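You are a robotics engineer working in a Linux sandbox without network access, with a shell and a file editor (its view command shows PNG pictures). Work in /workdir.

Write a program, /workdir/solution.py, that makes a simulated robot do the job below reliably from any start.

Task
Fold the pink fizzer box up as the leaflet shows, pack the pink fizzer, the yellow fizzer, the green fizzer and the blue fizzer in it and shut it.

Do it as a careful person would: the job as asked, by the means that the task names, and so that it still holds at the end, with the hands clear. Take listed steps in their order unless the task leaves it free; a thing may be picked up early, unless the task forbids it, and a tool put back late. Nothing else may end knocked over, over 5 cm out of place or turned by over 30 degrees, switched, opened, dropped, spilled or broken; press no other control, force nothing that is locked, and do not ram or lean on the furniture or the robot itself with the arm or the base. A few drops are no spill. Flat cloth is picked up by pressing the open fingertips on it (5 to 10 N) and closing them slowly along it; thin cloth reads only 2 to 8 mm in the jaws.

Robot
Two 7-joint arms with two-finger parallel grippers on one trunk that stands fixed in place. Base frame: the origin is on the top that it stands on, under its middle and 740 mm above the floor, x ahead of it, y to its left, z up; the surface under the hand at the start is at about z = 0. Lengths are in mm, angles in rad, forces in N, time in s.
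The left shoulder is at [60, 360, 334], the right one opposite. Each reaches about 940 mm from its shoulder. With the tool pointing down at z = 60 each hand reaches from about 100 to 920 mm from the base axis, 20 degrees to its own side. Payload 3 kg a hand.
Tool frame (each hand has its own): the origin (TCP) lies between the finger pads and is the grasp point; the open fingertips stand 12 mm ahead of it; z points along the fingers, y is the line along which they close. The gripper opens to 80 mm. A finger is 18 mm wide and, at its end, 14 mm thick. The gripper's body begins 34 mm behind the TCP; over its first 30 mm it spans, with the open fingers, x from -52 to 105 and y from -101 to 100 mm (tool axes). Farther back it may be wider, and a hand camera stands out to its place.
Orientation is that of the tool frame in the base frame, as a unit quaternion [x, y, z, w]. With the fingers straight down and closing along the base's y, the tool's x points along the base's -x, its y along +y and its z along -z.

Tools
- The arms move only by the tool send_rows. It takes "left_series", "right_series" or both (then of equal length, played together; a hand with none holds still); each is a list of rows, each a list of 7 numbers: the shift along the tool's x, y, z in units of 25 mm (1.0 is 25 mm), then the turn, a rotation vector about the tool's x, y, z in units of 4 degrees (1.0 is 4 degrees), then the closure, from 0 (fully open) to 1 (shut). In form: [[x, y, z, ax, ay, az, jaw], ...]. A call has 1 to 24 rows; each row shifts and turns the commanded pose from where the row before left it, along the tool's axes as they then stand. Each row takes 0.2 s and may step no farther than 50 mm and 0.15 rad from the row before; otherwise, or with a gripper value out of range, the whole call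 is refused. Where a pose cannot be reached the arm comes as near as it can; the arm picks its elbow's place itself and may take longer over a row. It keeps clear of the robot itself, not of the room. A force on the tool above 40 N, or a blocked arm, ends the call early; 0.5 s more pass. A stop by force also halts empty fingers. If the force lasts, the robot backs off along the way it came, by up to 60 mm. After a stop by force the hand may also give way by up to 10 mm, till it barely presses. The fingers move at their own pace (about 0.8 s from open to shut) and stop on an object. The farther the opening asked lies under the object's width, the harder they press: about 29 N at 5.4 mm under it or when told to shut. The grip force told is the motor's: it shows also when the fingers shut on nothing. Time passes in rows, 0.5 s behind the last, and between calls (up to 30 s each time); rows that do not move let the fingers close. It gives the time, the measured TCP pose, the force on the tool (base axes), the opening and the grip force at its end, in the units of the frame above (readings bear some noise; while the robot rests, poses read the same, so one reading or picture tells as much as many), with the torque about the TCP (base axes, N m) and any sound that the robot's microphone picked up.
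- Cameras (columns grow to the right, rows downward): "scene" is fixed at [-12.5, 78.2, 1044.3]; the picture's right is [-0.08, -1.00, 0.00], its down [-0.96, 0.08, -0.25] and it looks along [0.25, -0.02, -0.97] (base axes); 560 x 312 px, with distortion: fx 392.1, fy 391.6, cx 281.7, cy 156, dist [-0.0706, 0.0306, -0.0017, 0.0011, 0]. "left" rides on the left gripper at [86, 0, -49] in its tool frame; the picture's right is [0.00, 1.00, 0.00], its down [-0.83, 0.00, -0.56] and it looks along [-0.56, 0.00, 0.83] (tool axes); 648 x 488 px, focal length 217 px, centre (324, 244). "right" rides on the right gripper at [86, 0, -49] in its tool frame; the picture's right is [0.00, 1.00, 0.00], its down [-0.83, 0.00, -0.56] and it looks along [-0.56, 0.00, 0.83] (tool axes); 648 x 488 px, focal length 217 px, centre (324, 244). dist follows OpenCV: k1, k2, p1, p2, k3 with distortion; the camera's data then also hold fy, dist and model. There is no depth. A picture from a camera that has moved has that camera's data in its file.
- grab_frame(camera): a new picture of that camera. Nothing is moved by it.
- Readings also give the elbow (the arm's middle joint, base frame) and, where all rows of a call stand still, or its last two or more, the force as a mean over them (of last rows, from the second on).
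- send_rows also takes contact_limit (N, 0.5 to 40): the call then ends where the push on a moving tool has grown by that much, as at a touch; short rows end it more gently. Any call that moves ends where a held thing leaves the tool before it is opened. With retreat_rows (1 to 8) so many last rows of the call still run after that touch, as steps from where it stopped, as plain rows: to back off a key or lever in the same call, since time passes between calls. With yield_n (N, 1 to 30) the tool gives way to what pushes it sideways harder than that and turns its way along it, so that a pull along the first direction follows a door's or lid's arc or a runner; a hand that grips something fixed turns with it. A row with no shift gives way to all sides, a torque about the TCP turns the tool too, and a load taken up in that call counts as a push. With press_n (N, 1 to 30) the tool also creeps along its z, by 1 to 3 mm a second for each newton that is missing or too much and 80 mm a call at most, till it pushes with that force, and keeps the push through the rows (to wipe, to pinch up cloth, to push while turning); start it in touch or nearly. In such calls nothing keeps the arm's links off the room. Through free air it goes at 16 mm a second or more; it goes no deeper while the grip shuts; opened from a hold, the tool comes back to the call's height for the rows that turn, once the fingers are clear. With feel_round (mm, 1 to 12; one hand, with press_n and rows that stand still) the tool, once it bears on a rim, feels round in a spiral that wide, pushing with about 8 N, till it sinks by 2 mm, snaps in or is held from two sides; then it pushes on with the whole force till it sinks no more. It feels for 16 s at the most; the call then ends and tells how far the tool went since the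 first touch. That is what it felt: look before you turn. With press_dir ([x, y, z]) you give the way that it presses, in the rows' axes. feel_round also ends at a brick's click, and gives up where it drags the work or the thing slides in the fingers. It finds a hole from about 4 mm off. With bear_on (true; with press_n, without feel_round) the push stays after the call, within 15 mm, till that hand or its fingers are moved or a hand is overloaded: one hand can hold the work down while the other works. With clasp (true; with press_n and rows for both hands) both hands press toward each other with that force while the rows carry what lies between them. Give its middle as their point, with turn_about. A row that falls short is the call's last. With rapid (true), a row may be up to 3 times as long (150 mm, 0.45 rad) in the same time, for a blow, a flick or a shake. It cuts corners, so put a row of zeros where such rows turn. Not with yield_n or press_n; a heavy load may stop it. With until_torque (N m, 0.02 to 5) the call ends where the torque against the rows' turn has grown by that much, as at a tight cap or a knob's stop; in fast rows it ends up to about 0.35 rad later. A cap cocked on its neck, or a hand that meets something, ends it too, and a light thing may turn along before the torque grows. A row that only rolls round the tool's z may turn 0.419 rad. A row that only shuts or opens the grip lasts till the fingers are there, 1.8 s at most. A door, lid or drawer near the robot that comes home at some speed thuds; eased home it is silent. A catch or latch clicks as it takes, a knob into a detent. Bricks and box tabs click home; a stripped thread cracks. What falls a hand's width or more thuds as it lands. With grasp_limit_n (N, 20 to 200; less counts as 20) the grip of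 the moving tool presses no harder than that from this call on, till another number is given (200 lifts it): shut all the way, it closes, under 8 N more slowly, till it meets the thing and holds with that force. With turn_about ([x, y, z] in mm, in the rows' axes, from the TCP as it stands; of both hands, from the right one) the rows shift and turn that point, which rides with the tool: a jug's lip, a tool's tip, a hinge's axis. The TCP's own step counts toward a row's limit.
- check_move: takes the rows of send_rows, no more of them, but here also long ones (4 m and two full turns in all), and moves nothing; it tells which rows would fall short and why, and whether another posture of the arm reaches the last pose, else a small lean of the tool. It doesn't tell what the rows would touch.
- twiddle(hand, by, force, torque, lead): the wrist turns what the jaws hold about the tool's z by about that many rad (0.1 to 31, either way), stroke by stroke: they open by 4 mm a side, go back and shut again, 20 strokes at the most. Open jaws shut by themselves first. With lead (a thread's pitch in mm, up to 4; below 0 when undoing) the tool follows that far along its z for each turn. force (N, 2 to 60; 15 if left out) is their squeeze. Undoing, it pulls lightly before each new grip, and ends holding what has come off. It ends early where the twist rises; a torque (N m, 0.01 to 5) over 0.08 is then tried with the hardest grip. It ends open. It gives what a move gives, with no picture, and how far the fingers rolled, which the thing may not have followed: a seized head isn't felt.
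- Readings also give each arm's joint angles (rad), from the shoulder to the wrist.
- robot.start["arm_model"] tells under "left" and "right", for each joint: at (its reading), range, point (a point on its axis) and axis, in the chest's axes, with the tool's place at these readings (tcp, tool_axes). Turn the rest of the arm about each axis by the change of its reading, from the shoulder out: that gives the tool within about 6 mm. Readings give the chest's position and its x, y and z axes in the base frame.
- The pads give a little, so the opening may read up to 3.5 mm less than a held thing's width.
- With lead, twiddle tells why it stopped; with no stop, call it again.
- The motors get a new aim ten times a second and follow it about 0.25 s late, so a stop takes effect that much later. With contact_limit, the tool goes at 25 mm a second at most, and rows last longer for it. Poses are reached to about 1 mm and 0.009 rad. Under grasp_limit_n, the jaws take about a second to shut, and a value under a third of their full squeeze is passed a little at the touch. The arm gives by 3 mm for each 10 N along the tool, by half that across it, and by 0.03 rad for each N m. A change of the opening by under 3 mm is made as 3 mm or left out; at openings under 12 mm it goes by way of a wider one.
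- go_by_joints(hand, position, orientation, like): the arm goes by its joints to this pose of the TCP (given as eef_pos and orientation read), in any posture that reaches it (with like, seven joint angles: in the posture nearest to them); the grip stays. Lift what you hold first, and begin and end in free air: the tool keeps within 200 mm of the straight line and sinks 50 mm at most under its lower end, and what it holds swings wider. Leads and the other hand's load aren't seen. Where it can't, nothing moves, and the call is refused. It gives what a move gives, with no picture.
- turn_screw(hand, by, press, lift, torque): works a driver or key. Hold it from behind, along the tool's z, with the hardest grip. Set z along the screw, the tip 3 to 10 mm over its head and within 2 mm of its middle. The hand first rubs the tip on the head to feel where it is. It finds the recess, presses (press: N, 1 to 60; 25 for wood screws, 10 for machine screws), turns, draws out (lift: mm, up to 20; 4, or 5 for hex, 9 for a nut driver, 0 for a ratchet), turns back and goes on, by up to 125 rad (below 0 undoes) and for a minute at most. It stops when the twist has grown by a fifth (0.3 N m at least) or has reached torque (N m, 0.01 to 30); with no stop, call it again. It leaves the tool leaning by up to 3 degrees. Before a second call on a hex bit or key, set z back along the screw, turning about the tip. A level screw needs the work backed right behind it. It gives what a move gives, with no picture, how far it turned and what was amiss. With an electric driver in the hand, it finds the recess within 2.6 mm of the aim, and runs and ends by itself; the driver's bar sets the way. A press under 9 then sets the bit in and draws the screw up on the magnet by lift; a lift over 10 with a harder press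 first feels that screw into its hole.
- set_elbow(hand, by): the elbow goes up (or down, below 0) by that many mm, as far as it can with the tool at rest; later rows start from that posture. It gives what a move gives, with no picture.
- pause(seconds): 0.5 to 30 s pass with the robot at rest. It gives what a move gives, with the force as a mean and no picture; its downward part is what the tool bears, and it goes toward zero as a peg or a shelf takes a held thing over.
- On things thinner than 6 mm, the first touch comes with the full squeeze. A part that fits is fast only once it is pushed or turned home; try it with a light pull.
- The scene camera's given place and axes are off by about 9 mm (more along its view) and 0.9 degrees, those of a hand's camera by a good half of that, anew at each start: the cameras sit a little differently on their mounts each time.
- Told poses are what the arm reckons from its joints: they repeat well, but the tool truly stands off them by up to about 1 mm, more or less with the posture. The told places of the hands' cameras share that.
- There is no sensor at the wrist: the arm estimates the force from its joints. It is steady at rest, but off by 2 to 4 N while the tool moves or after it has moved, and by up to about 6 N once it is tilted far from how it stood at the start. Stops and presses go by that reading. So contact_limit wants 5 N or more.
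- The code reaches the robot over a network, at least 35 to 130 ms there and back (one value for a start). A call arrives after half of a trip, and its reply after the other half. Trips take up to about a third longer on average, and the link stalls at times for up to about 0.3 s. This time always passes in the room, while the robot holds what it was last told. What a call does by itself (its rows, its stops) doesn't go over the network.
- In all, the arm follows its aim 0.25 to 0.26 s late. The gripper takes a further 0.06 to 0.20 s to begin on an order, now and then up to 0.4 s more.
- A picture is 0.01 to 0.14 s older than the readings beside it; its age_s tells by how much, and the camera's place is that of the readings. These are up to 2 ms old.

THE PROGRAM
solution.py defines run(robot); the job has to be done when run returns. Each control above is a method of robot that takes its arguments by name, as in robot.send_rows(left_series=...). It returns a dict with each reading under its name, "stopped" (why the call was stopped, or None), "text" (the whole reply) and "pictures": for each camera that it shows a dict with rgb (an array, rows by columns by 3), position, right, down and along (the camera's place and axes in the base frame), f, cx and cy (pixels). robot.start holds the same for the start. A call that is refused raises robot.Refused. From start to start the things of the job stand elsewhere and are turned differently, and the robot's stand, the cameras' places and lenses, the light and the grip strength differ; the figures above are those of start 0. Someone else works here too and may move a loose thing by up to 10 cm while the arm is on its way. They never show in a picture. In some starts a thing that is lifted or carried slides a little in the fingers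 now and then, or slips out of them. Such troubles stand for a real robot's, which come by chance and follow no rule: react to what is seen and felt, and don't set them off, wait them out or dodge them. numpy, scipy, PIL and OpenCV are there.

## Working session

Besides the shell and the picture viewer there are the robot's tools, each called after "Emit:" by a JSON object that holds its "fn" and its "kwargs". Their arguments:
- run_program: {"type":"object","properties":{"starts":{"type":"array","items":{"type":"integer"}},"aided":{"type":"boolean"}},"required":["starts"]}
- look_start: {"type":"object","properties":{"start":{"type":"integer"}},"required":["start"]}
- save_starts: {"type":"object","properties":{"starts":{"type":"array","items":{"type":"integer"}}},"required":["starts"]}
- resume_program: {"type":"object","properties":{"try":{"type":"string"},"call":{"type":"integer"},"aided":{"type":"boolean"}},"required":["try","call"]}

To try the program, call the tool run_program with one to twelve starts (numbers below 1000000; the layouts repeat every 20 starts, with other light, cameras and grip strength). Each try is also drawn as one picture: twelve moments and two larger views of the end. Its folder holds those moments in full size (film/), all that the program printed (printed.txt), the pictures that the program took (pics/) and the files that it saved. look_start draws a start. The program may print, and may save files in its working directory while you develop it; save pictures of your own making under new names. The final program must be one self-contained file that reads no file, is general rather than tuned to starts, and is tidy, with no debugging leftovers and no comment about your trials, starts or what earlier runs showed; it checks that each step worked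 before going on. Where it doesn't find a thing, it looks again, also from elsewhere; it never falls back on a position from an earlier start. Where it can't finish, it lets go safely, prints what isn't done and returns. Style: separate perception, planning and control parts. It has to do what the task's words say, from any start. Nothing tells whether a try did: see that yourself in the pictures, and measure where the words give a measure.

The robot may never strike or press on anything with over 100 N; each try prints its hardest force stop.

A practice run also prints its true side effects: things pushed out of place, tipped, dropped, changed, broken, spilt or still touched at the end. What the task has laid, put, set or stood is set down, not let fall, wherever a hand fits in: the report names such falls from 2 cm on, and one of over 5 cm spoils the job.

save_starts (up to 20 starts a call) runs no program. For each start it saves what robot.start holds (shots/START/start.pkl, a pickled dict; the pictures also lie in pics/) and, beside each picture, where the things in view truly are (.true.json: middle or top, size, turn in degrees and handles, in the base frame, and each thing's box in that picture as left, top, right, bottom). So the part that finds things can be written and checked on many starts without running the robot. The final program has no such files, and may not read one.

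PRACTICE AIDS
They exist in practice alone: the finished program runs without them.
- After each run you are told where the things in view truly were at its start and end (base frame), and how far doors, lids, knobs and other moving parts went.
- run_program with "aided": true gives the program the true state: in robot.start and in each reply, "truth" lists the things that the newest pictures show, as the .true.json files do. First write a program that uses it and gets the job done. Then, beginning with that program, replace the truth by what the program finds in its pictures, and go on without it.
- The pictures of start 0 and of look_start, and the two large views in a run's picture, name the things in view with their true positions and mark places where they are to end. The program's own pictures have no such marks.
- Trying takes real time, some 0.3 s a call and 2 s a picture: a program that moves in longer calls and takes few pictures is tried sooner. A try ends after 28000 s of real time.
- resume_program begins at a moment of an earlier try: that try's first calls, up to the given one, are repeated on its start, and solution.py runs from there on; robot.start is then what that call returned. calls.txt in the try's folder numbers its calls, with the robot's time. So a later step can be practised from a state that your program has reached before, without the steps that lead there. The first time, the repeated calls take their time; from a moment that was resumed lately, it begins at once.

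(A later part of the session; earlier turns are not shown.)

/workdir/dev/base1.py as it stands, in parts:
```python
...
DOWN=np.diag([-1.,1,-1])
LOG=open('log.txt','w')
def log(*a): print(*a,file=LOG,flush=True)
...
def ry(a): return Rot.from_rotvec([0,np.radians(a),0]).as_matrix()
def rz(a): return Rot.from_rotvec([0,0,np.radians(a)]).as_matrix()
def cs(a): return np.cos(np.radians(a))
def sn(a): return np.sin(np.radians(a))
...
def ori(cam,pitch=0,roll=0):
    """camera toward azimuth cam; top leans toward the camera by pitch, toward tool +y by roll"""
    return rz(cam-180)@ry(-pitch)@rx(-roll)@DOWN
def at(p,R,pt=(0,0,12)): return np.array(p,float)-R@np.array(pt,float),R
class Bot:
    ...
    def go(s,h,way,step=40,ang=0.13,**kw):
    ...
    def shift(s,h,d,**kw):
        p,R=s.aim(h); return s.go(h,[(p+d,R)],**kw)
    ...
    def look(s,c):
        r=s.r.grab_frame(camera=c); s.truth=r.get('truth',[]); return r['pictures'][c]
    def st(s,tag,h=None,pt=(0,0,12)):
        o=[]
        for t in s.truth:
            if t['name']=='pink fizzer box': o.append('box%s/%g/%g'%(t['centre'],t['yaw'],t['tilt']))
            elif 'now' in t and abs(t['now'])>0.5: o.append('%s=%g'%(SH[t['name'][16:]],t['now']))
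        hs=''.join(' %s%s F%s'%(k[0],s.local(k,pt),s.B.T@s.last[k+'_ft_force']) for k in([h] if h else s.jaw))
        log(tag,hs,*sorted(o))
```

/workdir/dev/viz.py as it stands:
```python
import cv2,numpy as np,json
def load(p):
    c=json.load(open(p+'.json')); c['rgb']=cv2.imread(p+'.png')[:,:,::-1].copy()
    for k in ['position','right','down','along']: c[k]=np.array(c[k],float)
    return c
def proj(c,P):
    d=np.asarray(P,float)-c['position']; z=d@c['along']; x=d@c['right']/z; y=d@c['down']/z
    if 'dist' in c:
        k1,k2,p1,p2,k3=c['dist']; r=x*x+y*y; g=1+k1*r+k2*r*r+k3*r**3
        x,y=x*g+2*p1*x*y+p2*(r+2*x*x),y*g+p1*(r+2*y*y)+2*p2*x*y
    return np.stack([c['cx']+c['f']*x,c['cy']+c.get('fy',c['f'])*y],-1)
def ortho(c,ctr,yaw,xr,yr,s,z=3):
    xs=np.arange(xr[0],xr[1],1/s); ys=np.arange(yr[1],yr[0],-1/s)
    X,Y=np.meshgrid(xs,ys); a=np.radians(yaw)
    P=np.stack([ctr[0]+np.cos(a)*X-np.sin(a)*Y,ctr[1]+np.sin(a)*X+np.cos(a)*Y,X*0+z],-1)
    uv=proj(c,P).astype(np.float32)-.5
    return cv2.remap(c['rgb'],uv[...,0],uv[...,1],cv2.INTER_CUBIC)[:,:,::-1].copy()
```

```bash
cd /workdir; d=$(ls -d runs/*|tail -1); cat $d/log.txt
```

```text
push  l[  -0.3 -164.     0.5] F[ -0.9 -17.2  14.2] r[40.  55.4  5.2] F[ 2.4  0.6 18.6] box[327.0, -60.0, 2.0]/171/0
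a2 -158.6 3.0  l[  -0.4 -162.9    1.1] F[ -2.3 -14.    7.9] box[327.0, -61.0, 2.0]/171/0
a4 -158.2 5.9  l[   0.4 -162.4    1.8] F[-2.6 -9.9 -0.6] box[326.0, -61.0, 2.0]/172/0 iw=0.6 wt=0.8
a6 -157.6 8.8  l[   1.  -162.1    3.6] F[ -2.5 -13.2  -1.1] box[326.0, -61.0, 2.0]/172/0 fw=1.2 iw=0.8 wt=1
a8 -157.0 11.7  l[   0.9 -161.7    6.6] F[ -1.7 -12.7  -1.1] box[326.0, -62.0, 2.0]/172/0 fw=2.4 iw=1.3 wt=1.7
a10 -156.2 14.5  l[   0.7 -161.2    9.9] F[ -0.9 -10.7  -1.4] box[326.0, -62.0, 2.0]/172/0 fw=3.1 iw=2.5 wt=3
a12 -155.4 17.3  l[   0.5 -160.5   13. ] F[  1.  -10.7  -1.5] box[326.0, -62.0, 2.0]/172/0 fw=3.8 iw=3.8 wt=4.4
a14 -154.4 20.1  l[   0.2 -160.    15.1] F[  0.6 -14.9  -1.6] box[326.0, -62.0, 2.0]/172/0 fw=3.8 iw=5.3 wt=5.8
a16 -153.4 22.8  l[   0.2 -158.7   19.5] F[ -0.3 -13.2   0.8] box[326.0, -62.0, 2.0]/172/0 fw=3.8 iw=8.3 wt=8.8
a18 -152.3 25.4  l[   0.3 -157.8   21.7] F[ -0.8 -14.2   1.4] box[326.0, -62.0, 2.0]/172/0 fw=3.4 iw=10.3 wt=10.7
a20 -151.1 28.0  l[   0.2 -156.1   24.5] F[  0.8 -13.8   1.8] box[326.0, -62.0, 2.0]/172/0 fw=3 iw=12.7 wt=13.1
a23 -149.1 31.9  l[   0.4 -154.    28.4] F[  0.8 -13.    2.1] box[326.0, -62.0, 2.0]/172/0 fw=2.3 iw=14.9 wt=18.3
a26 -146.9 35.6  l[   0.7 -149.8   32.3] F[-0.7 -7.2 -0.4] box[326.0, -62.0, 2.0]/172/0 fw=8.2 iw=13.4 wt=20.7
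a30 -143.7 40.2  l[   0.7 -145.3   37.7] F[ 1.2 -6.5 -1. ] box[326.0, -62.0, 2.0]/172/0 fw=13.4 iw=12.9 wt=21.5
a35 -139.3 45.7  l[  -0.1 -141.3   43.2] F[ 1.  -3.6 -1.9] box[327.0, -62.0, 2.0]/171/0 fw=17.8 iw=11.8 wt=22.5
a40 -134.5 50.8  l[  -1.9 -136.9   49. ] F[ 1.7 -6.2 -1.9] box[327.0, -62.0, 2.0]/171/0 fw=23.1 iw=11 wt=22.5
a45 -129.3 55.3  l[  -1.6 -132.4   55. ] F[ 1.6 -4.1 -3.8] box[327.0, -62.0, 2.0]/171/0 fw=28.9 iw=10 wt=21.2
a50 -123.8 59.4  l[  -2.6 -128.2   58.8] F[ 0.5 -3.1 -2.6] box[327.0, -62.0, 2.0]/171/0 fw=33.9 iw=9 wt=20.1
released  l[   5.5 -118.    80. ] F[ 1.  -1.2 -1.8] r[-0.3 57.2  5.1] F[ 2.3  4.5 18.7] LBe=1.2 RBe=1.2 box[327.0, -62.0, 1.0]/171/0 fw=10.9 wt=8.3
```

```bash
cd /workdir && cat > dev/e5.py <<'EOF'
def run(robot):
    b=Bot(robot)
    b.c=np.array([327,-59,0.]); b.B=rz(171)
    b.look('right')
    RH=ori(180,15)
    A=(-7,40,10.8)
    ang=lambda:[t for t in b.truth if t['name'].endswith('right side')][0]['now']
    b.shift('left',[0,0,15]); b.shift('right',[60,60,80])
    b.go('left',[at([-70,0,25],RH),at([-70,0,8],RH)]); b.go('left',[at([-70,0,-1.5],RH)],step=1.5)
    for roll,push in [(2.,6),(2,8)]:
        log('---',roll,push)
        R=ry(roll)@ori(90,-36,0); y=60
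        r=43.5-push
        b.go('right',[at([145,y,50],R,A),at([130,y,5],R,A)])
        b.go('right',[at([128,y,0],R,A),at([126,y,0],R,A),at([125-push,y,0],R,A)],step=1.5); b.st('push',None,A)
        for a in [2,5,8,10,12,14,16,18,20,23,26,30,35,40,45,50]:
            b.go('right',[at([81.5+r*cs(a),y,r*sn(a)],R,A)],step=1); b.st('a%g'%a,'right',A)
            if a>7 and ang()<2: break
        b.shift('right',[25,0,0]); b.st('released')
        if ang()>3: break
    b.look('scene')
EOF
cat dev/base1.py dev/e5.py > solution.py
```

```text
(no output)
```

Emit:
{"fn": "resume_program", "kwargs": {"try": "005_start13", "call": 10, "aided": true}}

```text
start 13: the program ran to its end; ended at 23 s after 5 calls; force stops 0; side effects: none; picture: runs/013_start13/film.png
truly, at the start (base frame, mm): pink fizzer box middle [327.0, -59.0, 2.0], turned 171.0 degrees; pink fizzer middle [332.0, 333.0, 13.0], turned 94.0 degrees; pink fizzer box inside top [327.0, -61.0, 3.0], turned 171.0 degrees; yellow fizzer middle [327.0, 409.0, 13.0], turned 94.0 degrees; green fizzer middle [256.0, 328.0, 13.0], turned 94.0 degrees; blue fizzer middle [251.0, 404.0, 13.0], turned 94.0 degrees; fizzer box leaflet middle [599.0, 249.0, 133.0], turned -88.0 degrees; pink fizzer box left front ear middle [443.0, 22.0, 2.0], turned to -0.0 degrees (shut 90.0, open 0.0); pink fizzer box left side middle [429.0, -75.0, 2.0], turned to 0.0 degrees (shut 90.0, open 0.0); pink fizzer box inner wall middle [349.0, 84.0, 2.0], turned to 0.0 degrees (shut 90.0, open 0.0); pink fizzer box wall top middle [345.0, 60.0, 2.0], turned to -0.0 degrees (shut 90.0, open 0.0); pink fizzer box front wall middle [341.0, 35.0, 2.0], turned to -0.0 degrees (shut 90.0, open 0.0); fizzer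 tray middle [292.0, 368.0, 6.0], turned 94.0 degrees; pink fizzer box left back ear middle [414.0, -169.0, 2.0], turned to 0.0 degrees (shut 90.0, open 0.0); pink fizzer box right front ear middle [240.0, 53.0, 2.0], turned to -0.0 degrees (shut 90.0, open 0.0); pink fizzer box back wall middle [312.0, -154.0, 2.0], turned to -0.0 degrees (shut 90.0, open 0.0)
truly, at the end (base frame, mm): pink fizzer box middle [327.0, -60.0, 2.0], turned 171.0 degrees; pink fizzer box inside top [327.0, -61.0, 3.0], turned 171.0 degrees; pink fizzer box front wall middle [341.0, 35.0, 2.0], turned to 0.0 degrees (shut 90.0, open 0.0); pink fizzer box right back ear middle [211.0, -138.0, 2.0], turned to 0.0 degrees (shut 90.0, open 0.0); pink fizzer box wall top middle [345.0, 60.0, 2.0], turned to -0.0 degrees (shut 90.0, open 0.0); pink fizzer box inner wall middle [349.0, 84.0, 2.0], turned to -0.0 degrees (shut 90.0, open 0.0); pink fizzer box right side middle [225.0, -44.0, 2.0], turned to 0.0 degrees (shut 90.0, open 0.0); pink fizzer box left front ear middle [443.0, 22.0, 2.0], turned to 0.0 degrees (shut 90.0, open 0.0); pink fizzer box right front ear middle [240.0, 53.0, 2.0], turned to 0.0 degrees (shut 90.0, open 0.0); pink fizzer box left side middle [429.0, -75.0, 2.0], turned to 0.0 degrees (shut 90.0, open 0.0); pink fizzer box right lid wing middle [206.0, -232.0, 2.0], turned to 0.0 degrees (shut 90.0, open 0.0); pink fizzer box back wall middle [312.0, -154.0, 2.0], turned to -0.0 degrees (shut 90.0, open 0.0); pink fizzer box lid middle [299.0, -244.0, 2.0], turned to -0.0 degrees (shut 90.0, open 0.0); pink fizzer box left back ear middle [414.0, -169.0, 2.0], turned to 0.0 degrees (shut 90.0, open 0.0); pink fizzer box lid flap middle [286.0, -329.0, 2.0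], turned to -0.0 degrees (shut 90.0, open 0.0); pink fizzer box left lid wing middle [390.0, -261.0, 2.0], turned to 0.0 degrees (shut 90.0, open 0.0)
truly, parts that move: pink fizzer box left front ear turns from 90 (shut) to 0 (open) degrees: -0 at the start, -0 to -0 on the way, 0 at the end; pink fizzer box left side turns from 90 (shut) to 0 (open) degrees: 0 at the start, 0 to 0 on the way, 0 at the end; pink fizzer box inner wall turns from 90 (shut) to 0 (open) degrees: 0 at the start, 0 to 0 on the way, -0 at the end; pink fizzer box wall top turns from 90 (shut) to 0 (open) degrees: -0 at the start, -0 to -0 on the way, -0 at the end; pink fizzer box front wall turns from 90 (shut) to 0 (open) degrees: -0 at the start, -0 to -0 on the way, 0 at the end; pink fizzer box left back ear turns from 90 (shut) to 0 (open) degrees: 0 at the start, 0 to 0 on the way, 0 at the end; pink fizzer box right front ear turns from 90 (shut) to 0 (open) degrees: -0 at the start, -0 to -0 on the way, 0 at the end; pink fizzer box back wall turns from 90 (shut) to 0 (open) degrees: -0 at the start, -0 to -0 on the way, -0 at the end
```

```bash
cd /workdir; d=$(ls -d runs/*|tail -1); cat $d/log.txt
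```

```text
   ! right hand out of reach, approached as far as the arm can: row 2 (row 2: joint 1, 4 at its end (1 is at the shoulder); short by 10.0 mm and 0.0 rad)
ABORT  l[  0.2 -49.9  15.2] F[ 0.4  1.3 -1.1] r[127.   89.9  57. ] F[ 0.2 -0.2 -1.9] box[327.0, -60.0, 2.0]/171/0
```

```bash
cd /workdir && cat > dev/kin0.py <<'EOF'
import numpy as np,pickle
from scipy.spatial.transform import Rotation as Rot
def rodr(a,t):
    K=np.array([[0,-a[2],a[1]],[a[2],0,-a[0]],[-a[1],a[0],0]]); return np.eye(3)+np.sin(t)*K+(1-np.cos(t))*K@K
class Kin:
    def __init__(s,m,chest):
        s.q0=np.array(m['at']); s.lim=np.array(m['range']); s.P=np.array(m['point'])+chest; s.A=np.array(m['axis']); s.A/=np.linalg.norm(s.A,axis=1)[:,None]
        s.t=np.array(m['tcp'])+chest; s.R=np.array(m['tool_axes']).T
    def fk(s,q):
        R=np.eye(3);t=np.zeros(3);P=[];A=[]
        for i in range(7):
            P.append(R@s.P[i]+t);A.append(R@s.A[i]); Q=rodr(s.A[i],q[i]-s.q0[i]); t=t+R@(s.P[i]-Q@s.P[i]); R=R@Q
        return R@s.t+t,R@s.R,np.array(P),np.array(A)
if __name__=='__main__':
    np.set_printoptions(precision=2,suppress=True,linewidth=200)
    for st in [0,15]:
      s=pickle.load(open(f'shots/{st}/start.pkl','rb'))
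      for h in['left','right']:
        k=Kin(s['arm_model'][h],np.array(s['chest position']))
        p,R,P,A=k.fk(np.zeros(7)); print(h,p,R.ravel());print(np.c_[P,A].tolist() if 0 else np.c_[P,A].T)
    k=Kin(s['arm_model']['right'],np.array(s['chest position']))
    print(k.fk(np.array([1.147, -0.267, -0.215, 2.525, 0.232, 0.641, -0.808]))[0],[332.5, 37.1, 300.0])
EOF
python3 dev/kin0.py
```

```text
left [ -28.04  360.1  1240.79] [ 1.  0. -0. -0.  1. -0.  0.  0.  1.]
[[  60.     60.     60.    142.53   59.99   59.99  -28.06]
 [ 360.1   360.1   360.09  360.12  360.11  360.11  360.12]
 [ 333.9   333.9   649.9   649.89 1033.78 1033.78 1140.79]
 [   0.     -0.      0.      0.      0.      0.      0.  ]
 [   0.      1.      0.      1.      0.      1.      0.  ]
 [  -1.      0.     -1.      0.     -1.      0.     -1.  ]]
right [ -28.03 -359.98 1240.89] [ 1. -0.  0.  0.  1. -0. -0.  0.  1.]
[[  60.     60.     59.97  142.47   59.95   59.95  -28.04]
 [-359.9  -359.9  -359.9  -359.92 -359.96 -359.96 -359.97]
 [ 333.9   333.9   649.93  649.91 1033.88 1033.88 1140.89]
 [   0.      0.     -0.     -0.      0.     -0.      0.  ]
 [   0.      1.     -0.      1.     -0.      1.     -0.  ]
 [   1.      0.      1.      0.      1.      0.      1.  ]]
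left [ -27.8   360.18 1240.88] [ 1.  0.  0. -0.  1.  0. -0. -0.  1.]
[[  60.     60.     59.99  142.54   60.15   60.15  -27.88]
 [ 360.1   360.1   360.1   360.13  360.18  360.18  360.15]
 [ 333.9   333.9   649.9   649.93 1033.91 1033.91 1140.88]
 [   0.     -0.     -0.      0.     -0.      0.     -0.  ]
 [   0.      1.     -0.      1.     -0.      1.     -0.  ]
 [  -1.      0.     -1.     -0.     -1.     -0.     -1.  ]]
right [ -27.86 -359.93 1240.84] [ 1.  0.  0. -0.  1.  0. -0. -0.  1.]
[[  60.     60.     60.01  142.56   60.12   60.12  -27.87]
 [-359.9  -359.9  -359.95 -359.88 -359.92 -359.92 -359.92]
 [ 333.9   333.9   649.96  649.91 1033.92 1033.92 1140.84]
 [   0.     -0.      0.     -0.      0.      0.      0.  ]
 [   0.      1.      0.      1.      0.      1.      0.  ]
 [   1.      0.      1.     -0.      1.     -0.      1.  ]]
[332.65  36.91 299.91] [332.5, 37.1, 300.0]
```

```bash
cd /workdir && sed -i "s/b.shift('right',\[60,60,80\])/b.shift('right',[0,30,130])/" dev/e5.py; cat dev/base1.py dev/e5.py > solution.py
```

```text
(no output)
```

Emit:
{"fn": "resume_program", "kwargs": {"try": "005_start13", "call": 10, "aided": true}}

```text
start 13: the program ran to its end; ended at 27 s after 8 calls; force stops 0; side effects: fizzer box is still touched; picture: runs/014_start13/film.png
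truly, at the start (base frame, mm): pink fizzer box middle [327.0, -59.0, 2.0], turned 171.0 degrees; pink fizzer middle [332.0, 333.0, 13.0], turned 94.0 degrees; pink fizzer box inside top [327.0, -61.0, 3.0], turned 171.0 degrees; yellow fizzer middle [327.0, 409.0, 13.0], turned 94.0 degrees; green fizzer middle [256.0, 328.0, 13.0], turned 94.0 degrees; blue fizzer middle [251.0, 404.0, 13.0], turned 94.0 degrees; fizzer box leaflet middle [599.0, 249.0, 133.0], turned -88.0 degrees; pink fizzer box left front ear middle [443.0, 22.0, 2.0], turned to -0.0 degrees (shut 90.0, open 0.0); pink fizzer box left side middle [429.0, -75.0, 2.0], turned to 0.0 degrees (shut 90.0, open 0.0); pink fizzer box inner wall middle [349.0, 84.0, 2.0], turned to 0.0 degrees (shut 90.0, open 0.0); pink fizzer box wall top middle [345.0, 60.0, 2.0], turned to -0.0 degrees (shut 90.0, open 0.0); pink fizzer box front wall middle [341.0, 35.0, 2.0], turned to -0.0 degrees (shut 90.0, open 0.0); fizzer tray middle [292.0, 368.0, 6.0], turned 94.0 degrees; pink fizzer box left back ear middle [414.0, -169.0, 2.0], turned to 0.0 degrees (shut 90.0, open 0.0); pink fizzer box right front ear middle [240.0, 53.0, 2.0], turned to -0.0 degrees (shut 90.0, open 0.0); pink fizzer box back wall middle [312.0, -154.0, 2.0], turned to -0.0 degrees (shut 90.0, open 0.0)
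truly, at the end (base frame, mm): pink fizzer box middle [327.0, -60.0, 2.0], turned 171.0 degrees; pink fizzer middle [332.0, 333.0, 13.0], turned 94.0 degrees; pink fizzer box inside top [327.0, -62.0, 3.0], turned 171.0 degrees; yellow fizzer middle [327.0, 409.0, 13.0], turned 94.0 degrees; green fizzer middle [256.0, 328.0, 13.0], turned 94.0 degrees; blue fizzer middle [251.0, 404.0, 13.0], turned 94.0 degrees; pink fizzer box left side middle [429.0, -76.0, 2.0], turned to 0.4 degrees (shut 90.0, open 0.0); pink fizzer box left back ear middle [414.0, -170.0, 2.0], turned to 0.4 degrees (shut 90.0, open 0.0); pink fizzer box left front ear middle [444.0, 21.0, 2.0], turned to 0.0 degrees (shut 90.0, open 0.0); pink fizzer box front wall middle [342.0, 35.0, 2.0], turned to 0.1 degrees (shut 90.0, open 0.0); pink fizzer box back wall middle [313.0, -155.0, 2.0], turned to 0.1 degrees (shut 90.0, open 0.0); pink fizzer box right back ear middle [211.0, -138.0, 2.0], turned to 0.1 degrees (shut 90.0, open 0.0); pink fizzer box right side middle [225.0, -44.0, 2.0], turned to 0.0 degrees (shut 90.0, open 0.0); pink fizzer box wall top middle [345.0, 59.0, 2.0], turned to -0.0 degrees (shut 90.0, open 0.0); pink fizzer box inner wall middle [349.0, 83.0, 2.0], turned to -0.0 degrees (shut 90.0, open 0.0); pink fizzer box right lid wing middle [206.0, -233.0, 2.0], turned to 0.0 degrees (shut 90.0, open 0.0)
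truly, parts that move: pink fizzer box left front ear turns from 90 (shut) to 0 (open) degrees: -0 at the start, -0 to -0 on the way, 0 at the end; pink fizzer box left side turns from 90 (shut) to 0 (open) degrees: 0 at the start, 0 to 0.4 on the way, 0.4 at the end; pink fizzer box inner wall turns from 90 (shut) to 0 (open) degrees: 0 at the start, 0 to 0 on the way, -0 at the end; pink fizzer box wall top turns from 90 (shut) to 0 (open) degrees: -0 at the start, -0 to -0 on the way, -0 at the end; pink fizzer box front wall turns from 90 (shut) to 0 (open) degrees: -0 at the start, -0 to 0.1 on the way, 0.1 at the end; pink fizzer box left back ear turns from 90 (shut) to 0 (open) degrees: 0 at the start, 0 to 0.4 on the way, 0.4 at the end; pink fizzer box right front ear turns from 90 (shut) to 0 (open) degrees: -0 at the start, -0 to -0 on the way, 0 at the end; pink fizzer box back wall turns from 90 (shut) to 0 (open) degrees: -0 at the start, -0 to 0.1 on the way, 0.1 at the end
```

```bash
cd /workdir; d=$(ls -d runs/*|tail -1); cat $d/log.txt
```

```text
--- 2.0 6
   ! right hand out of reach, approached as far as the arm can: row 2 (row 2: the arm would meet the other arm; short by 5.0 mm and 0.035 rad)
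ABORT  l[-70.9   0.6   4.8] F[ 7.3 -7.  26.5] r[ 96.7  77.9 109.8] F[-0.1 -0.4 -1. ] box[327.0, -60.0, 2.0]/171/0
```

```bash
cd /workdir && cat > dev/kin.py <<'EOF'
SHOULDER={'left':np.array([60,360,334.]),'right':np.array([60,-360,334.])}
SIGN={'left':np.array([-1,1,-1,1,-1,1,-1.]),'right':np.ones(7)}
LIM=np.array([[-2.862,2.862],[-1.728,1.728],[-2.862,2.862],[0.105,3.037],[-2.862,2.862],[-0.576,3.124],[-3.648,2.077]])
def ik_all(h,p,R,n=120):
    sg=SIGN[h]; q7=np.linspace(*LIM[6],n)*sg[6]
    z=R[:,2]; u=np.outer(np.cos(q7),R[:,0])-np.outer(np.sin(q7),R[:,1]); a6=np.cross(z,u)
    W=p-207*z+88*u-SHOULDER[h]; L=np.linalg.norm(W,axis=1); d=W/L[:,None]
    e,f=np.hypot(82.5,316),np.hypot(82.5,384); al,be=np.arctan2(82.5,316),np.arctan2(82.5,384)
    out=[]
    with np.errstate(invalid='ignore'):
        q4=al+be+np.arccos((L*L-e*e-f*f)/(2*e*f))
        g=q4-np.arctan2(82.5+f*np.sin(q4-be),316+f*np.cos(q4-be))
        A,B=d@z,-(d*u).sum(1)
        for s6 in(1,-1):
            q6=np.arctan2(B,A)+s6*np.arccos(np.cos(g)/np.hypot(A,B)); q6=(q6+1.5)%(2*np.pi)-1.5
            a5=np.outer(np.cos(q6),z)-np.sin(q6)[:,None]*u
            a4=np.cross(d,a5)/np.sin(g)[:,None]
            a3=np.cos(q4)[:,None]*a5-np.sin(q4)[:,None]*np.cross(a4,a5)
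            q5=np.arctan2((np.cross(a4,a6)*a5).sum(1),(a4*a6).sum(1))
            for s2 in(1,-1):
                q2=s2*np.arccos(a3[:,2]); q1=np.arctan2(s2*a3[:,1],s2*a3[:,0])
                a2=np.c_[-np.sin(q1),np.cos(q1),0*q1]
                q3=np.arctan2((np.cross(a2,a4)*a3).sum(1),(a2*a4).sum(1))
                out.append(np.c_[q1,q2,q3,q4,q5,q6,q7]*sg)
    Q=np.vstack(out); Q=Q[np.isfinite(Q).all(1)]
    return Q[margin(Q)>0]
def margin(Q): return np.minimum(Q-LIM[:,0],LIM[:,1]-Q).min(-1)
PTS=np.array([[0,0,0],[0,0,0],[0,0,316],[82.5,0,316],[0,0,700],[0,0,700],[-88,0,807.]])
def frames(h,Q):
    Q=np.atleast_2d(Q)*SIGN[h]; n=len(Q); R=np.tile(np.eye(3),(n,1,1)); o=np.tile(SHOULDER[h],(n,1)); F=[]
    for i in range(7):
        if i: o=o+R@(PTS[i]-PTS[i-1])
        c,s=np.cos(Q[:,i]),np.sin(Q[:,i]); M=np.zeros((n,3,3))
        if i%2==0: M[:,0,0]=M[:,1,1]=c; M[:,1,0]=s; M[:,0,1]=-s; M[:,2,2]=1
        else: M[:,0,0]=M[:,2,2]=c; M[:,0,2]=s; M[:,2,0]=-s; M[:,1,1]=1
        R=R@M; F.append((o,R))
    F.append((o+100*R[:,:,2],R))
    return F
EOF
cat > dev/t.py <<'EOF'
exec(open('dev/base1.py').read().replace("open('log.txt','w')","None"));exec(open('dev/kin.py').read())
np.set_printoptions(precision=2)
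q=np.array([0.614, -0.614, 0.054, 2.798, 0.391, 0.805, -1.154])
p,R=frames('left',q)[-1];print(p)
Q=ik_all('left',p[0],R[0]);print(len(Q),Q[np.argmin(abs(Q-q).max(1))], abs(frames('left',Q)[-1][0]-p).max())
c=np.array([327,-59,0.]); B=rz(171)
for h,x,y,R in [('right',125,60,ori(-90,-36)),('left',125,-60,ori(90,-36)),('right',-45,60,ori(-90,-36)),('left',-45,-60,ori(90,-36))]:
    p,R=at([x-40,y,0],R); Q=ik_all(h,c+B@p,B@R); print(h,len(Q)); print(Q[np.argsort(-margin(Q))[:40:5]])
EOF
python3 dev/t.py
```

```text
[[332.12 108.46 299.24]]
65 [ 0.63 -0.61  0.04  2.8   0.38  0.8  -1.15] 2.8421709430404007e-13
right 125
[[ 0.49  0.32  0.32  2.82  2.64  0.56 -0.14]
 [ 0.61  0.31  0.23  2.82  2.62  0.58 -0.09]
 [ 2.03 -1.32 -2.34  2.81 -2.66  0.53 -2.49]
 [-1.26  1.45  0.75  2.84 -2.6   0.63 -2.73]
 [-1.29  1.48  0.73  2.85 -2.59  0.65 -2.78]
 [ 1.81 -1.5  -2.43  2.85 -2.58  0.68 -2.83]
 [ 1.46  0.33 -0.48  2.86  2.57  0.71  0.2 ]
 [-1.56 -0.35  2.56  2.87  2.57  0.74  0.25]]
left 144
[[-0.6   1.22  0.89  2.53 -2.34  0.31 -2.59]
 [ 0.5   0.45  0.45  2.55  2.3   0.37  0.01]
 [ 0.7   0.42  0.27  2.57  2.26  0.43  0.1 ]
 [-0.53  1.15  0.88  2.5  -2.42  0.24 -2.45]
 [-0.51  1.13  0.87  2.5  -2.44  0.23 -2.4 ]
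 [ 0.13  0.6   0.74  2.49  2.46  0.21 -0.33]
 [-0.72  1.35  0.92  2.57 -2.27  0.43 -2.78]
 [-1.09 -0.65  2.23  2.67  2.25  0.93  0.59]]
right 217
[[-0.83  1.05  0.79  2.41 -2.24  0.06 -2.64]
 [-0.87  1.08  0.81  2.43 -2.18  0.09 -2.73]
 [-0.92  1.12  0.83  2.45 -2.12  0.14 -2.83]
 [ 2.19 -1.14 -2.3   2.46 -2.09  0.17 -2.88]
 [ 2.22 -1.12 -2.31  2.45 -2.12  0.14 -2.83]
 [ 2.27 -1.08 -2.34  2.43 -2.18  0.09 -2.73]
 [ 2.29 -1.06 -2.35  2.42 -2.21  0.07 -2.69]
 [ 0.37  0.42  0.13  2.54  2.    0.49  0.25]]
left 111
[[ 0.88  0.57 -0.14  2.26  1.7   0.58  0.59]
 [ 1.78  1.02 -1.04  2.3   2.03  1.22  0.78]
 [-0.1   0.81  0.84  2.29  1.18  0.02  0.73]
 [-0.16  0.85  0.89  2.33  0.99 -0.04  0.87]
 [-0.21  0.88  0.91  2.36  0.76 -0.07  1.07]
 [-0.24  0.9   0.89  2.4   0.47 -0.09  1.31]
 [-0.25  0.91  0.87  2.42  0.3  -0.1   1.45]
 [-0.26  0.91  0.83  2.43  0.02 -0.1   1.69]]
```

```bash
cd /workdir && cat > dev/coll.py <<'EOF'
def _seg(i,a,b,r,n): return [(i,np.array(a)+(np.array(b)-np.array(a))*t,r) for t in np.linspace(0,1,n)]
SPH=(_seg(2,(0,0,-190),(0,0,-80),60,3)+_seg(3,(0,-55,0),(0,55,0),60,3)+_seg(4,(0,0,-300),(0,0,-220),60,3)
 +_seg(4,(0,40,-180),(0,40,-180),48,1)+_seg(4,(0,75,-130),(0,85,-60),34,3)+_seg(4,(0,50,0),(0,80,0),52,2)
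 +_seg(5,(0,0,0),(-40,0,0),50,2)+_seg(5,(-88,0,-36),(-88,0,64),46,4))
HAND=(_seg(7,(0,-62,-122),(0,-62,-122),28,1)+_seg(7,(0,-72,-60),(0,72,-60),31,7)+_seg(7,(0,-78,-80),(0,78,-80),26,7)
 +_seg(7,(-38,0,-52),(-38,0,-72),22,2)+_seg(7,(93,0,-60),(93,0,-60),22,1)+_seg(7,(45,0,-82),(70,0,-72),10,3))
def spheres(h,Q,S=None):
    S=S or SPH+HAND; F=frames(h,Q)
    return np.stack([F[i][0]+F[i][1]@p for i,p,r in S],1),np.array([s[2] for s in S])
def gap(ql,qr):
    a,ra=spheres('left',ql); b,rb=spheres('right',qr)
    return (np.linalg.norm(a[:,None,:,None]-b[None,:,None],axis=-1)-ra[:,None]-rb).min((2,3))
EOF
cat > dev/t.py <<'EOF'
exec(open('dev/base1.py').read().replace("open('log.txt','w')","None"));exec(open('dev/kin.py').read());exec(open('dev/coll.py').read())
import sys;sys.path.insert(0,'dev')
from viz import *
o=[]
for st in [3,12,18,5]:
    s=pickle.load(open(f'shots/{st}/start.pkl','rb')); c=s['pictures']['scene']
    m=cv2.resize(c['rgb'][:,:,::-1],None,fx=1.3,fy=1.3)
    for h in['left','right']:
        P,r=spheres(h,np.array(s[h+'_joint angles']))
        for p,rr in zip(P[0],r):
            z=(p-c['position'])@c['along']
            if z>50: cv2.circle(m,tuple(np.clip(proj(c,p)*1.3,-5000,5000).astype(int)),int(rr*c['f']/z*1.3),(0,0,255),1)
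    o.append(m)
cv2.imwrite('w/a.png',np.vstack([np.hstack(o[:2]),np.hstack(o[2:])]))
EOF
python3 dev/t.py
```

```text
(no output)
```

View /workdir/w/a.png

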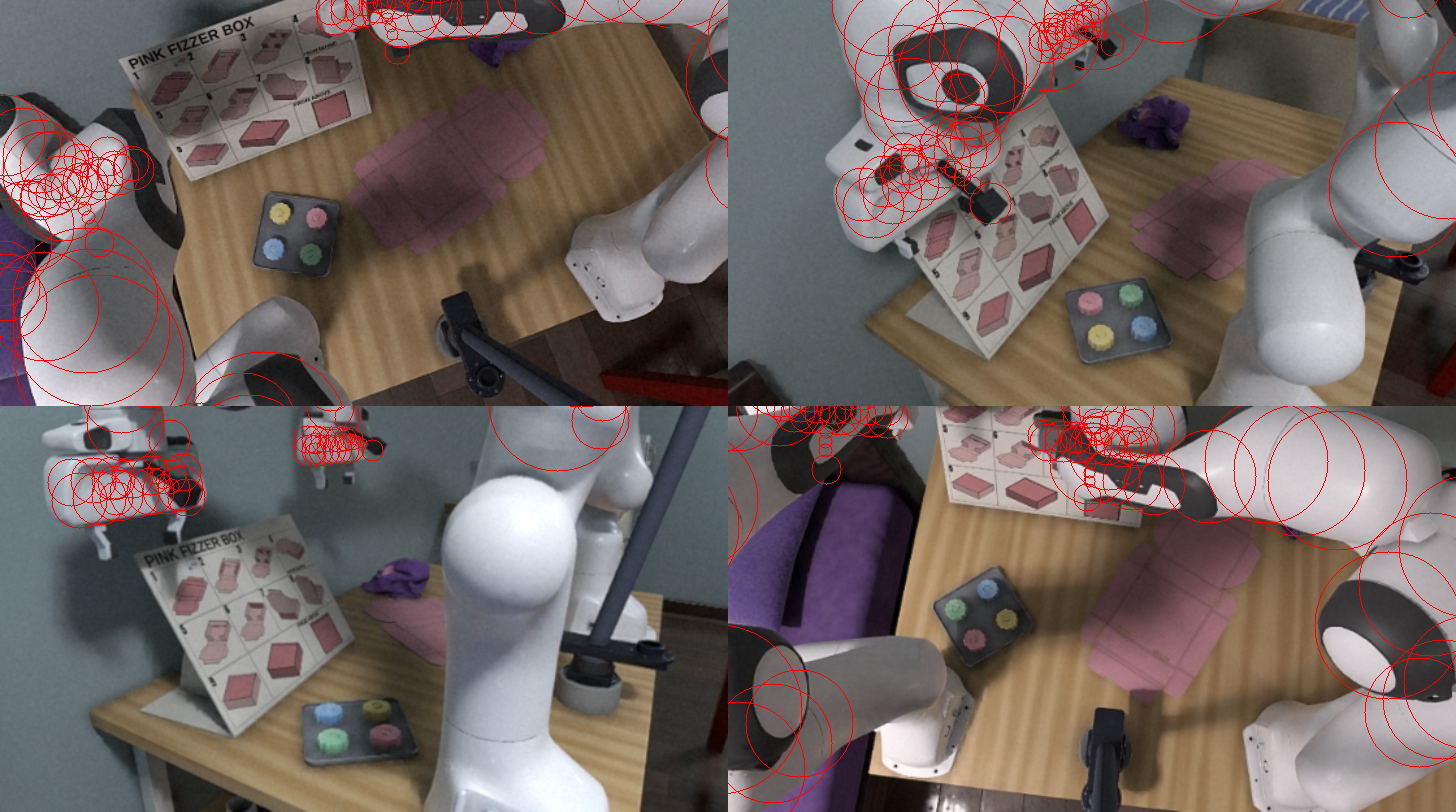

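```bash
cd /workdir && sed -i 's/F\[i\]\[1\]@p for/F[i][1]@(p*[1,SIGN[h][0],1]) for/' dev/coll.py && cat >> dev/coll.py <<'EOF'
def natural(h,p,R,q3=0):
    Q=ik_all(h,p,R,300); Q=Q[(abs(Q[:,4])<2.0)&(abs(Q[:,0]-.8)<1.6)]
    if not len(Q): return None
    return Q[np.argmin(abs(Q[:,2]-q3)+.3*abs(Q[:,4]))]
EOF
cat > dev/pre.py <<'EOF'
exec(open('dev/base1.py').read().replace("open('log.txt','w')","None"));exec(open('dev/kin.py').read());exec(open('dev/coll.py').read())
def ev(c,fd,L,Rr):
    B=rz(fd+90);c=np.array([*c,0.])
    ql=natural('left',c+B@L[0],B@L[1]);qr=natural('right',c+B@Rr[0],B@Rr[1])
    if ql is None or qr is None: return '    --%s%s       '%('L' if ql is None else '-','R' if qr is None else '-')
    return '%4.0f %.2f %.2f |'%(gap(ql,qr)[0,0],margin(ql),margin(qr))
EOF
cat > dev/t.py <<'EOF'
exec(open('dev/pre.py').read())
print('calib',gap(np.array([0.614,-0.614,0.054,2.798,0.391,0.805,-1.154]),np.array([1.147,-0.267,-0.215,2.525,0.232,0.641,-0.808])))
ql=natural('left',np.array([330,100,300.]),rz(-90)@DOWN);qr=natural('right',np.array([330,6,300.]),rz(90)@DOWN);print(gap(ql,qr))
A=(0,40,12)
for c in [(300,-40),(300,20),(350,-40)]:
  for fd in [75,90,105,120,135,150]:
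    print(c,fd,
     ev(c,fd,at([-62,0,3],ori(180,10)),at([115,30,20],ori(90,0,2),A)),
     ev(c,fd,at([-115,-30,20],ori(-90,0,2),A),at([62,0,3],ori(0,10))),
     ev(c,fd,at([0,-58,3],ori(-90,15)),at([115,30,20],ori(90,0,2),A)),
     ev(c,fd,at([-115,-30,20],ori(-90,0,2),A),at([0,58,3],ori(90,15))),
     ev(c,fd,at([0,-170,0],ori(0,0,2),A),at([0,58,3],ori(90,15))),
     ev(c,fd,at([0,-76,20],ori(0,0,2),(0,10,12)),at([0,58,3],ori(90,15))),
     )
EOF
python3 dev/t.py
```

```text
calib [[-12.6]]
[[-26.]]
(300, -40) 75  -28 0.84 0.20 |  -27 0.71 0.30 |  -32 0.54 0.20 |   17 0.71 0.14 |   45 0.32 0.14 |  -13 0.41 0.14 |
(300, -40) 90  -29 0.78 0.15 |  -20 0.64 0.23 |   17 0.34 0.15 |   17 0.64 0.22 |   45 0.24 0.22 |  -13 0.37 0.22 |
(300, -40) 105  -24 0.71 0.11 |   -1 0.57 0.24 |   17 0.27 0.11 |   17 0.57 0.30 |   45 0.19 0.30 |  -13 0.34 0.30 |
(300, -40) 120  -14 0.64 0.10 |    1 0.50 0.15 |   17 0.24 0.10 |  -20 0.50 0.43 |   42 0.17 0.43 |  -23 0.33 0.43 |
(300, -40) 135   -1 0.58 0.10 |    1 0.43 0.12 |   17 0.26 0.10 |  -22 0.43 0.46 |   43 0.17 0.46 |  -22 0.15 0.46 |
(300, -40) 150    1 0.53 0.13 |    1 0.37 0.12 |   17 0.33 0.13 |  -26 0.37 0.51 |   44 0.02 0.51 |  -21 0.02 0.51 |
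(300, 20) 75  -25 0.68 0.36 |  -36 0.56 0.02 |    9 0.26 0.36 |   17 0.56 0.23 |   45 0.21 0.23 |  -13 0.27 0.23 |
(300, 20) 90  -29 0.63 0.31 |  -25 0.50 0.02 |   17 0.26 0.31 |   17 0.50 0.31 |   45 0.13 0.31 |  -13 0.23 0.31 |
(300, 20) 105  -29 0.57 0.26 |  -12 0.43 0.33 |   17 0.17 0.26 |   17 0.43 0.34 |   45 0.07 0.34 |  -13 0.20 0.34 |
(300, 20) 120  -25 0.52 0.24 |    1 0.36 0.30 |   17 0.12 0.24 |  -28 0.36 0.53 |   42 0.04 0.53 |  -23 0.19 0.53 |
(300, 20) 135  -20 0.47 0.24 |    1 0.30 0.27 |   17 0.13 0.24 |   -9 0.30 0.57 |   42 0.04 0.57 |  -24 0.19 0.57 |
(300, 20) 150  -15 0.43 0.26 |    1 0.23 0.25 |   17 0.19 0.26 |  -10 0.23 0.63 |   41 0.02 0.63 |  -24 0.02 0.63 |
(350, -40) 75  -28 0.95 0.28 |  -27 0.83 0.37 |  -41 0.61 0.28 |   17 0.83 0.24 |   45 0.44 0.24 |  -13 0.52 0.24 |
(350, -40) 90  -30 0.90 0.22 |  -23 0.76 0.30 |   17 0.42 0.22 |   17 0.76 0.33 |   45 0.35 0.33 |  -13 0.47 0.33 |
(350, -40) 105  -24 0.83 0.20 |   -7 0.68 0.28 |   17 0.35 0.20 |  -40 0.68 0.48 |   41 0.28 0.48 |  -24 0.44 0.48 |
(350, -40) 120  -12 0.75 0.19 |    1 0.61 0.23 |   17 0.30 0.19 |  -19 0.61 0.51 |   41 0.25 0.51 |  -24 0.42 0.51 |
(350, -40) 135    1 0.68 0.20 |    1 0.54 0.20 |   17 0.31 0.20 |  -14 0.54 0.56 |   41 0.25 0.56 |  -24 0.29 0.56 |
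(350, -40) 150    1 0.62 0.24 |    1 0.47 0.21 |   17 0.37 0.24 |  -20 0.47 0.62 |   42 0.02 0.62 |  -23 0.02 0.62 |
```

```bash
cd /workdir && ls . dev runs && cat dev/base1.py
```

```text
.:
dev
pics
runs
shots
solution.py
start0
w

dev:
base0.py
base1.py
coll.py
e1.py
e2.py
e3.py
e4.py
e5.py
hv.py
kin.py
kin0.py
mont.py
pre.py
t.py
viz.py

runs:
002_start0
003_start13
004_start0
005_start13
006_start13
007_start13
008_start13
009_start13
010_start13
011_start13
012_start13
013_start13
014_start13
import numpy as np, cv2, pickle
from scipy.spatial.transform import Rotation as Rot
np.set_printoptions(precision=1,suppress=True,linewidth=200)
DOWN=np.diag([-1.,1,-1])
LOG=open('log.txt','w')
def log(*a): print(*a,file=LOG,flush=True)
def rx(a): return Rot.from_rotvec([np.radians(a),0,0]).as_matrix()
def ry(a): return Rot.from_rotvec([0,np.radians(a),0]).as_matrix()
def rz(a): return Rot.from_rotvec([0,0,np.radians(a)]).as_matrix()
def cs(a): return np.cos(np.radians(a))
def sn(a): return np.sin(np.radians(a))
SH={'left side':'Ls','right side':'Rs','left front ear':'LFe','right front ear':'RFe','left back ear':'LBe','right back ear':'RBe','front wall':'fw','wall top':'wt','inner wall':'iw','back wall':'bw','lid':'lid','left lid wing':'Lw','right lid wing':'Rw','lid flap':'fl'}
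def ori(cam,pitch=0,roll=0):
    """camera toward azimuth cam; top leans toward the camera by pitch, toward tool +y by roll"""
    return rz(cam-180)@ry(-pitch)@rx(-roll)@DOWN
def at(p,R,pt=(0,0,12)): return np.array(p,float)-R@np.array(pt,float),R
class Bot:
    def __init__(s,robot):
        s.r=robot; s.last=robot.start
        s.jaw={h:1-min(80,round(s.last[h+'_width']))/80 for h in('left','right')}
        s.cmd={h:s.pose(h) for h in s.jaw}; s.c=np.zeros(3); s.B=np.eye(3); s.truth=robot.start.get('truth',[])
    def frame(s):
        t=[t for t in s.truth if t['name']=='pink fizzer box'][0]
        s.c=np.array([*t['centre'][:2],0.]); s.B=rz(t['yaw'])
    def world(s): s.c=np.zeros(3); s.B=np.eye(3)
    def pose(s,h):
        return np.array(s.last[h+'_eef_pos'],float),Rot.from_quat(s.last[h+'_orientation']).as_matrix()
    def local(s,h,pt=(0,0,12)):
        p,R=s.pose(h); return s.B.T@(p+R@pt-s.c)
    def aim(s,h):
        p,R=s.cmd[h]; return s.B.T@(p-s.c),s.B.T@R
    def rows(s,h,way,step=40,ang=0.13):
        p,R=s.cmd[h]; out=[]
        for w in way:
            q=s.c+s.B@np.array(w[0],float); Q=s.B@w[1]
            if len(w)>2: s.jaw[h]=1-w[2]/80
            rv=Rot.from_matrix(R.T@Q).as_rotvec()
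            n=int(max(1,np.ceil(np.linalg.norm(q-p)/step),np.ceil(np.linalg.norm(rv)/ang)))
            for i in range(n):
                out.append([float(x) for x in[*(R.T@(q-p)/n/25),*(np.degrees(rv)/n/4),s.jaw[h]]])
                R=R@Rot.from_rotvec(rv/n).as_matrix()
            p=q
        s.cmd[h]=(p,R)
        return out
    def go(s,h,way,step=40,ang=0.13,**kw):
        rows=s.rows(h,way,step,ang)
        for i in range(0,len(rows),24):
            s.last=s.r.send_rows(**{h+'_series':rows[i:i+24]},**kw)
            s.truth=s.last.get('truth',s.truth)
            for l in s.last['text'].split('\n'):
                if not l.startswith(('left_','right_','chest','time_s','left joints','right joints','stops so')): log('   !',l)
            if s.last['stopped'] or 'out of reach' in s.last['text']:
                s.cmd[h]=s.pose(h)
                if 'contact_limit' not in kw: s.st('ABORT'); s.look('scene'); s.look(h); raise SystemExit
                return False
        return True
    def shift(s,h,d,**kw):
        p,R=s.aim(h); return s.go(h,[(p+d,R)],**kw)
    def grip(s,h,w): return s.go(h,[(*s.aim(h),w)])
    def look(s,c):
        r=s.r.grab_frame(camera=c); s.truth=r.get('truth',[]); return r['pictures'][c]
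    def st(s,tag,h=None,pt=(0,0,12)):
        o=[]
        for t in s.truth:
            if t['name']=='pink fizzer box': o.append('box%s/%g/%g'%(t['centre'],t['yaw'],t['tilt']))
            elif 'now' in t and abs(t['now'])>0.5: o.append('%s=%g'%(SH[t['name'][16:]],t['now']))
        hs=''.join(' %s%s F%s'%(k[0],s.local(k,pt),s.B.T@s.last[k+'_ft_force']) for k in([h] if h else s.jaw))
        log(tag,hs,*sorted(o))
```

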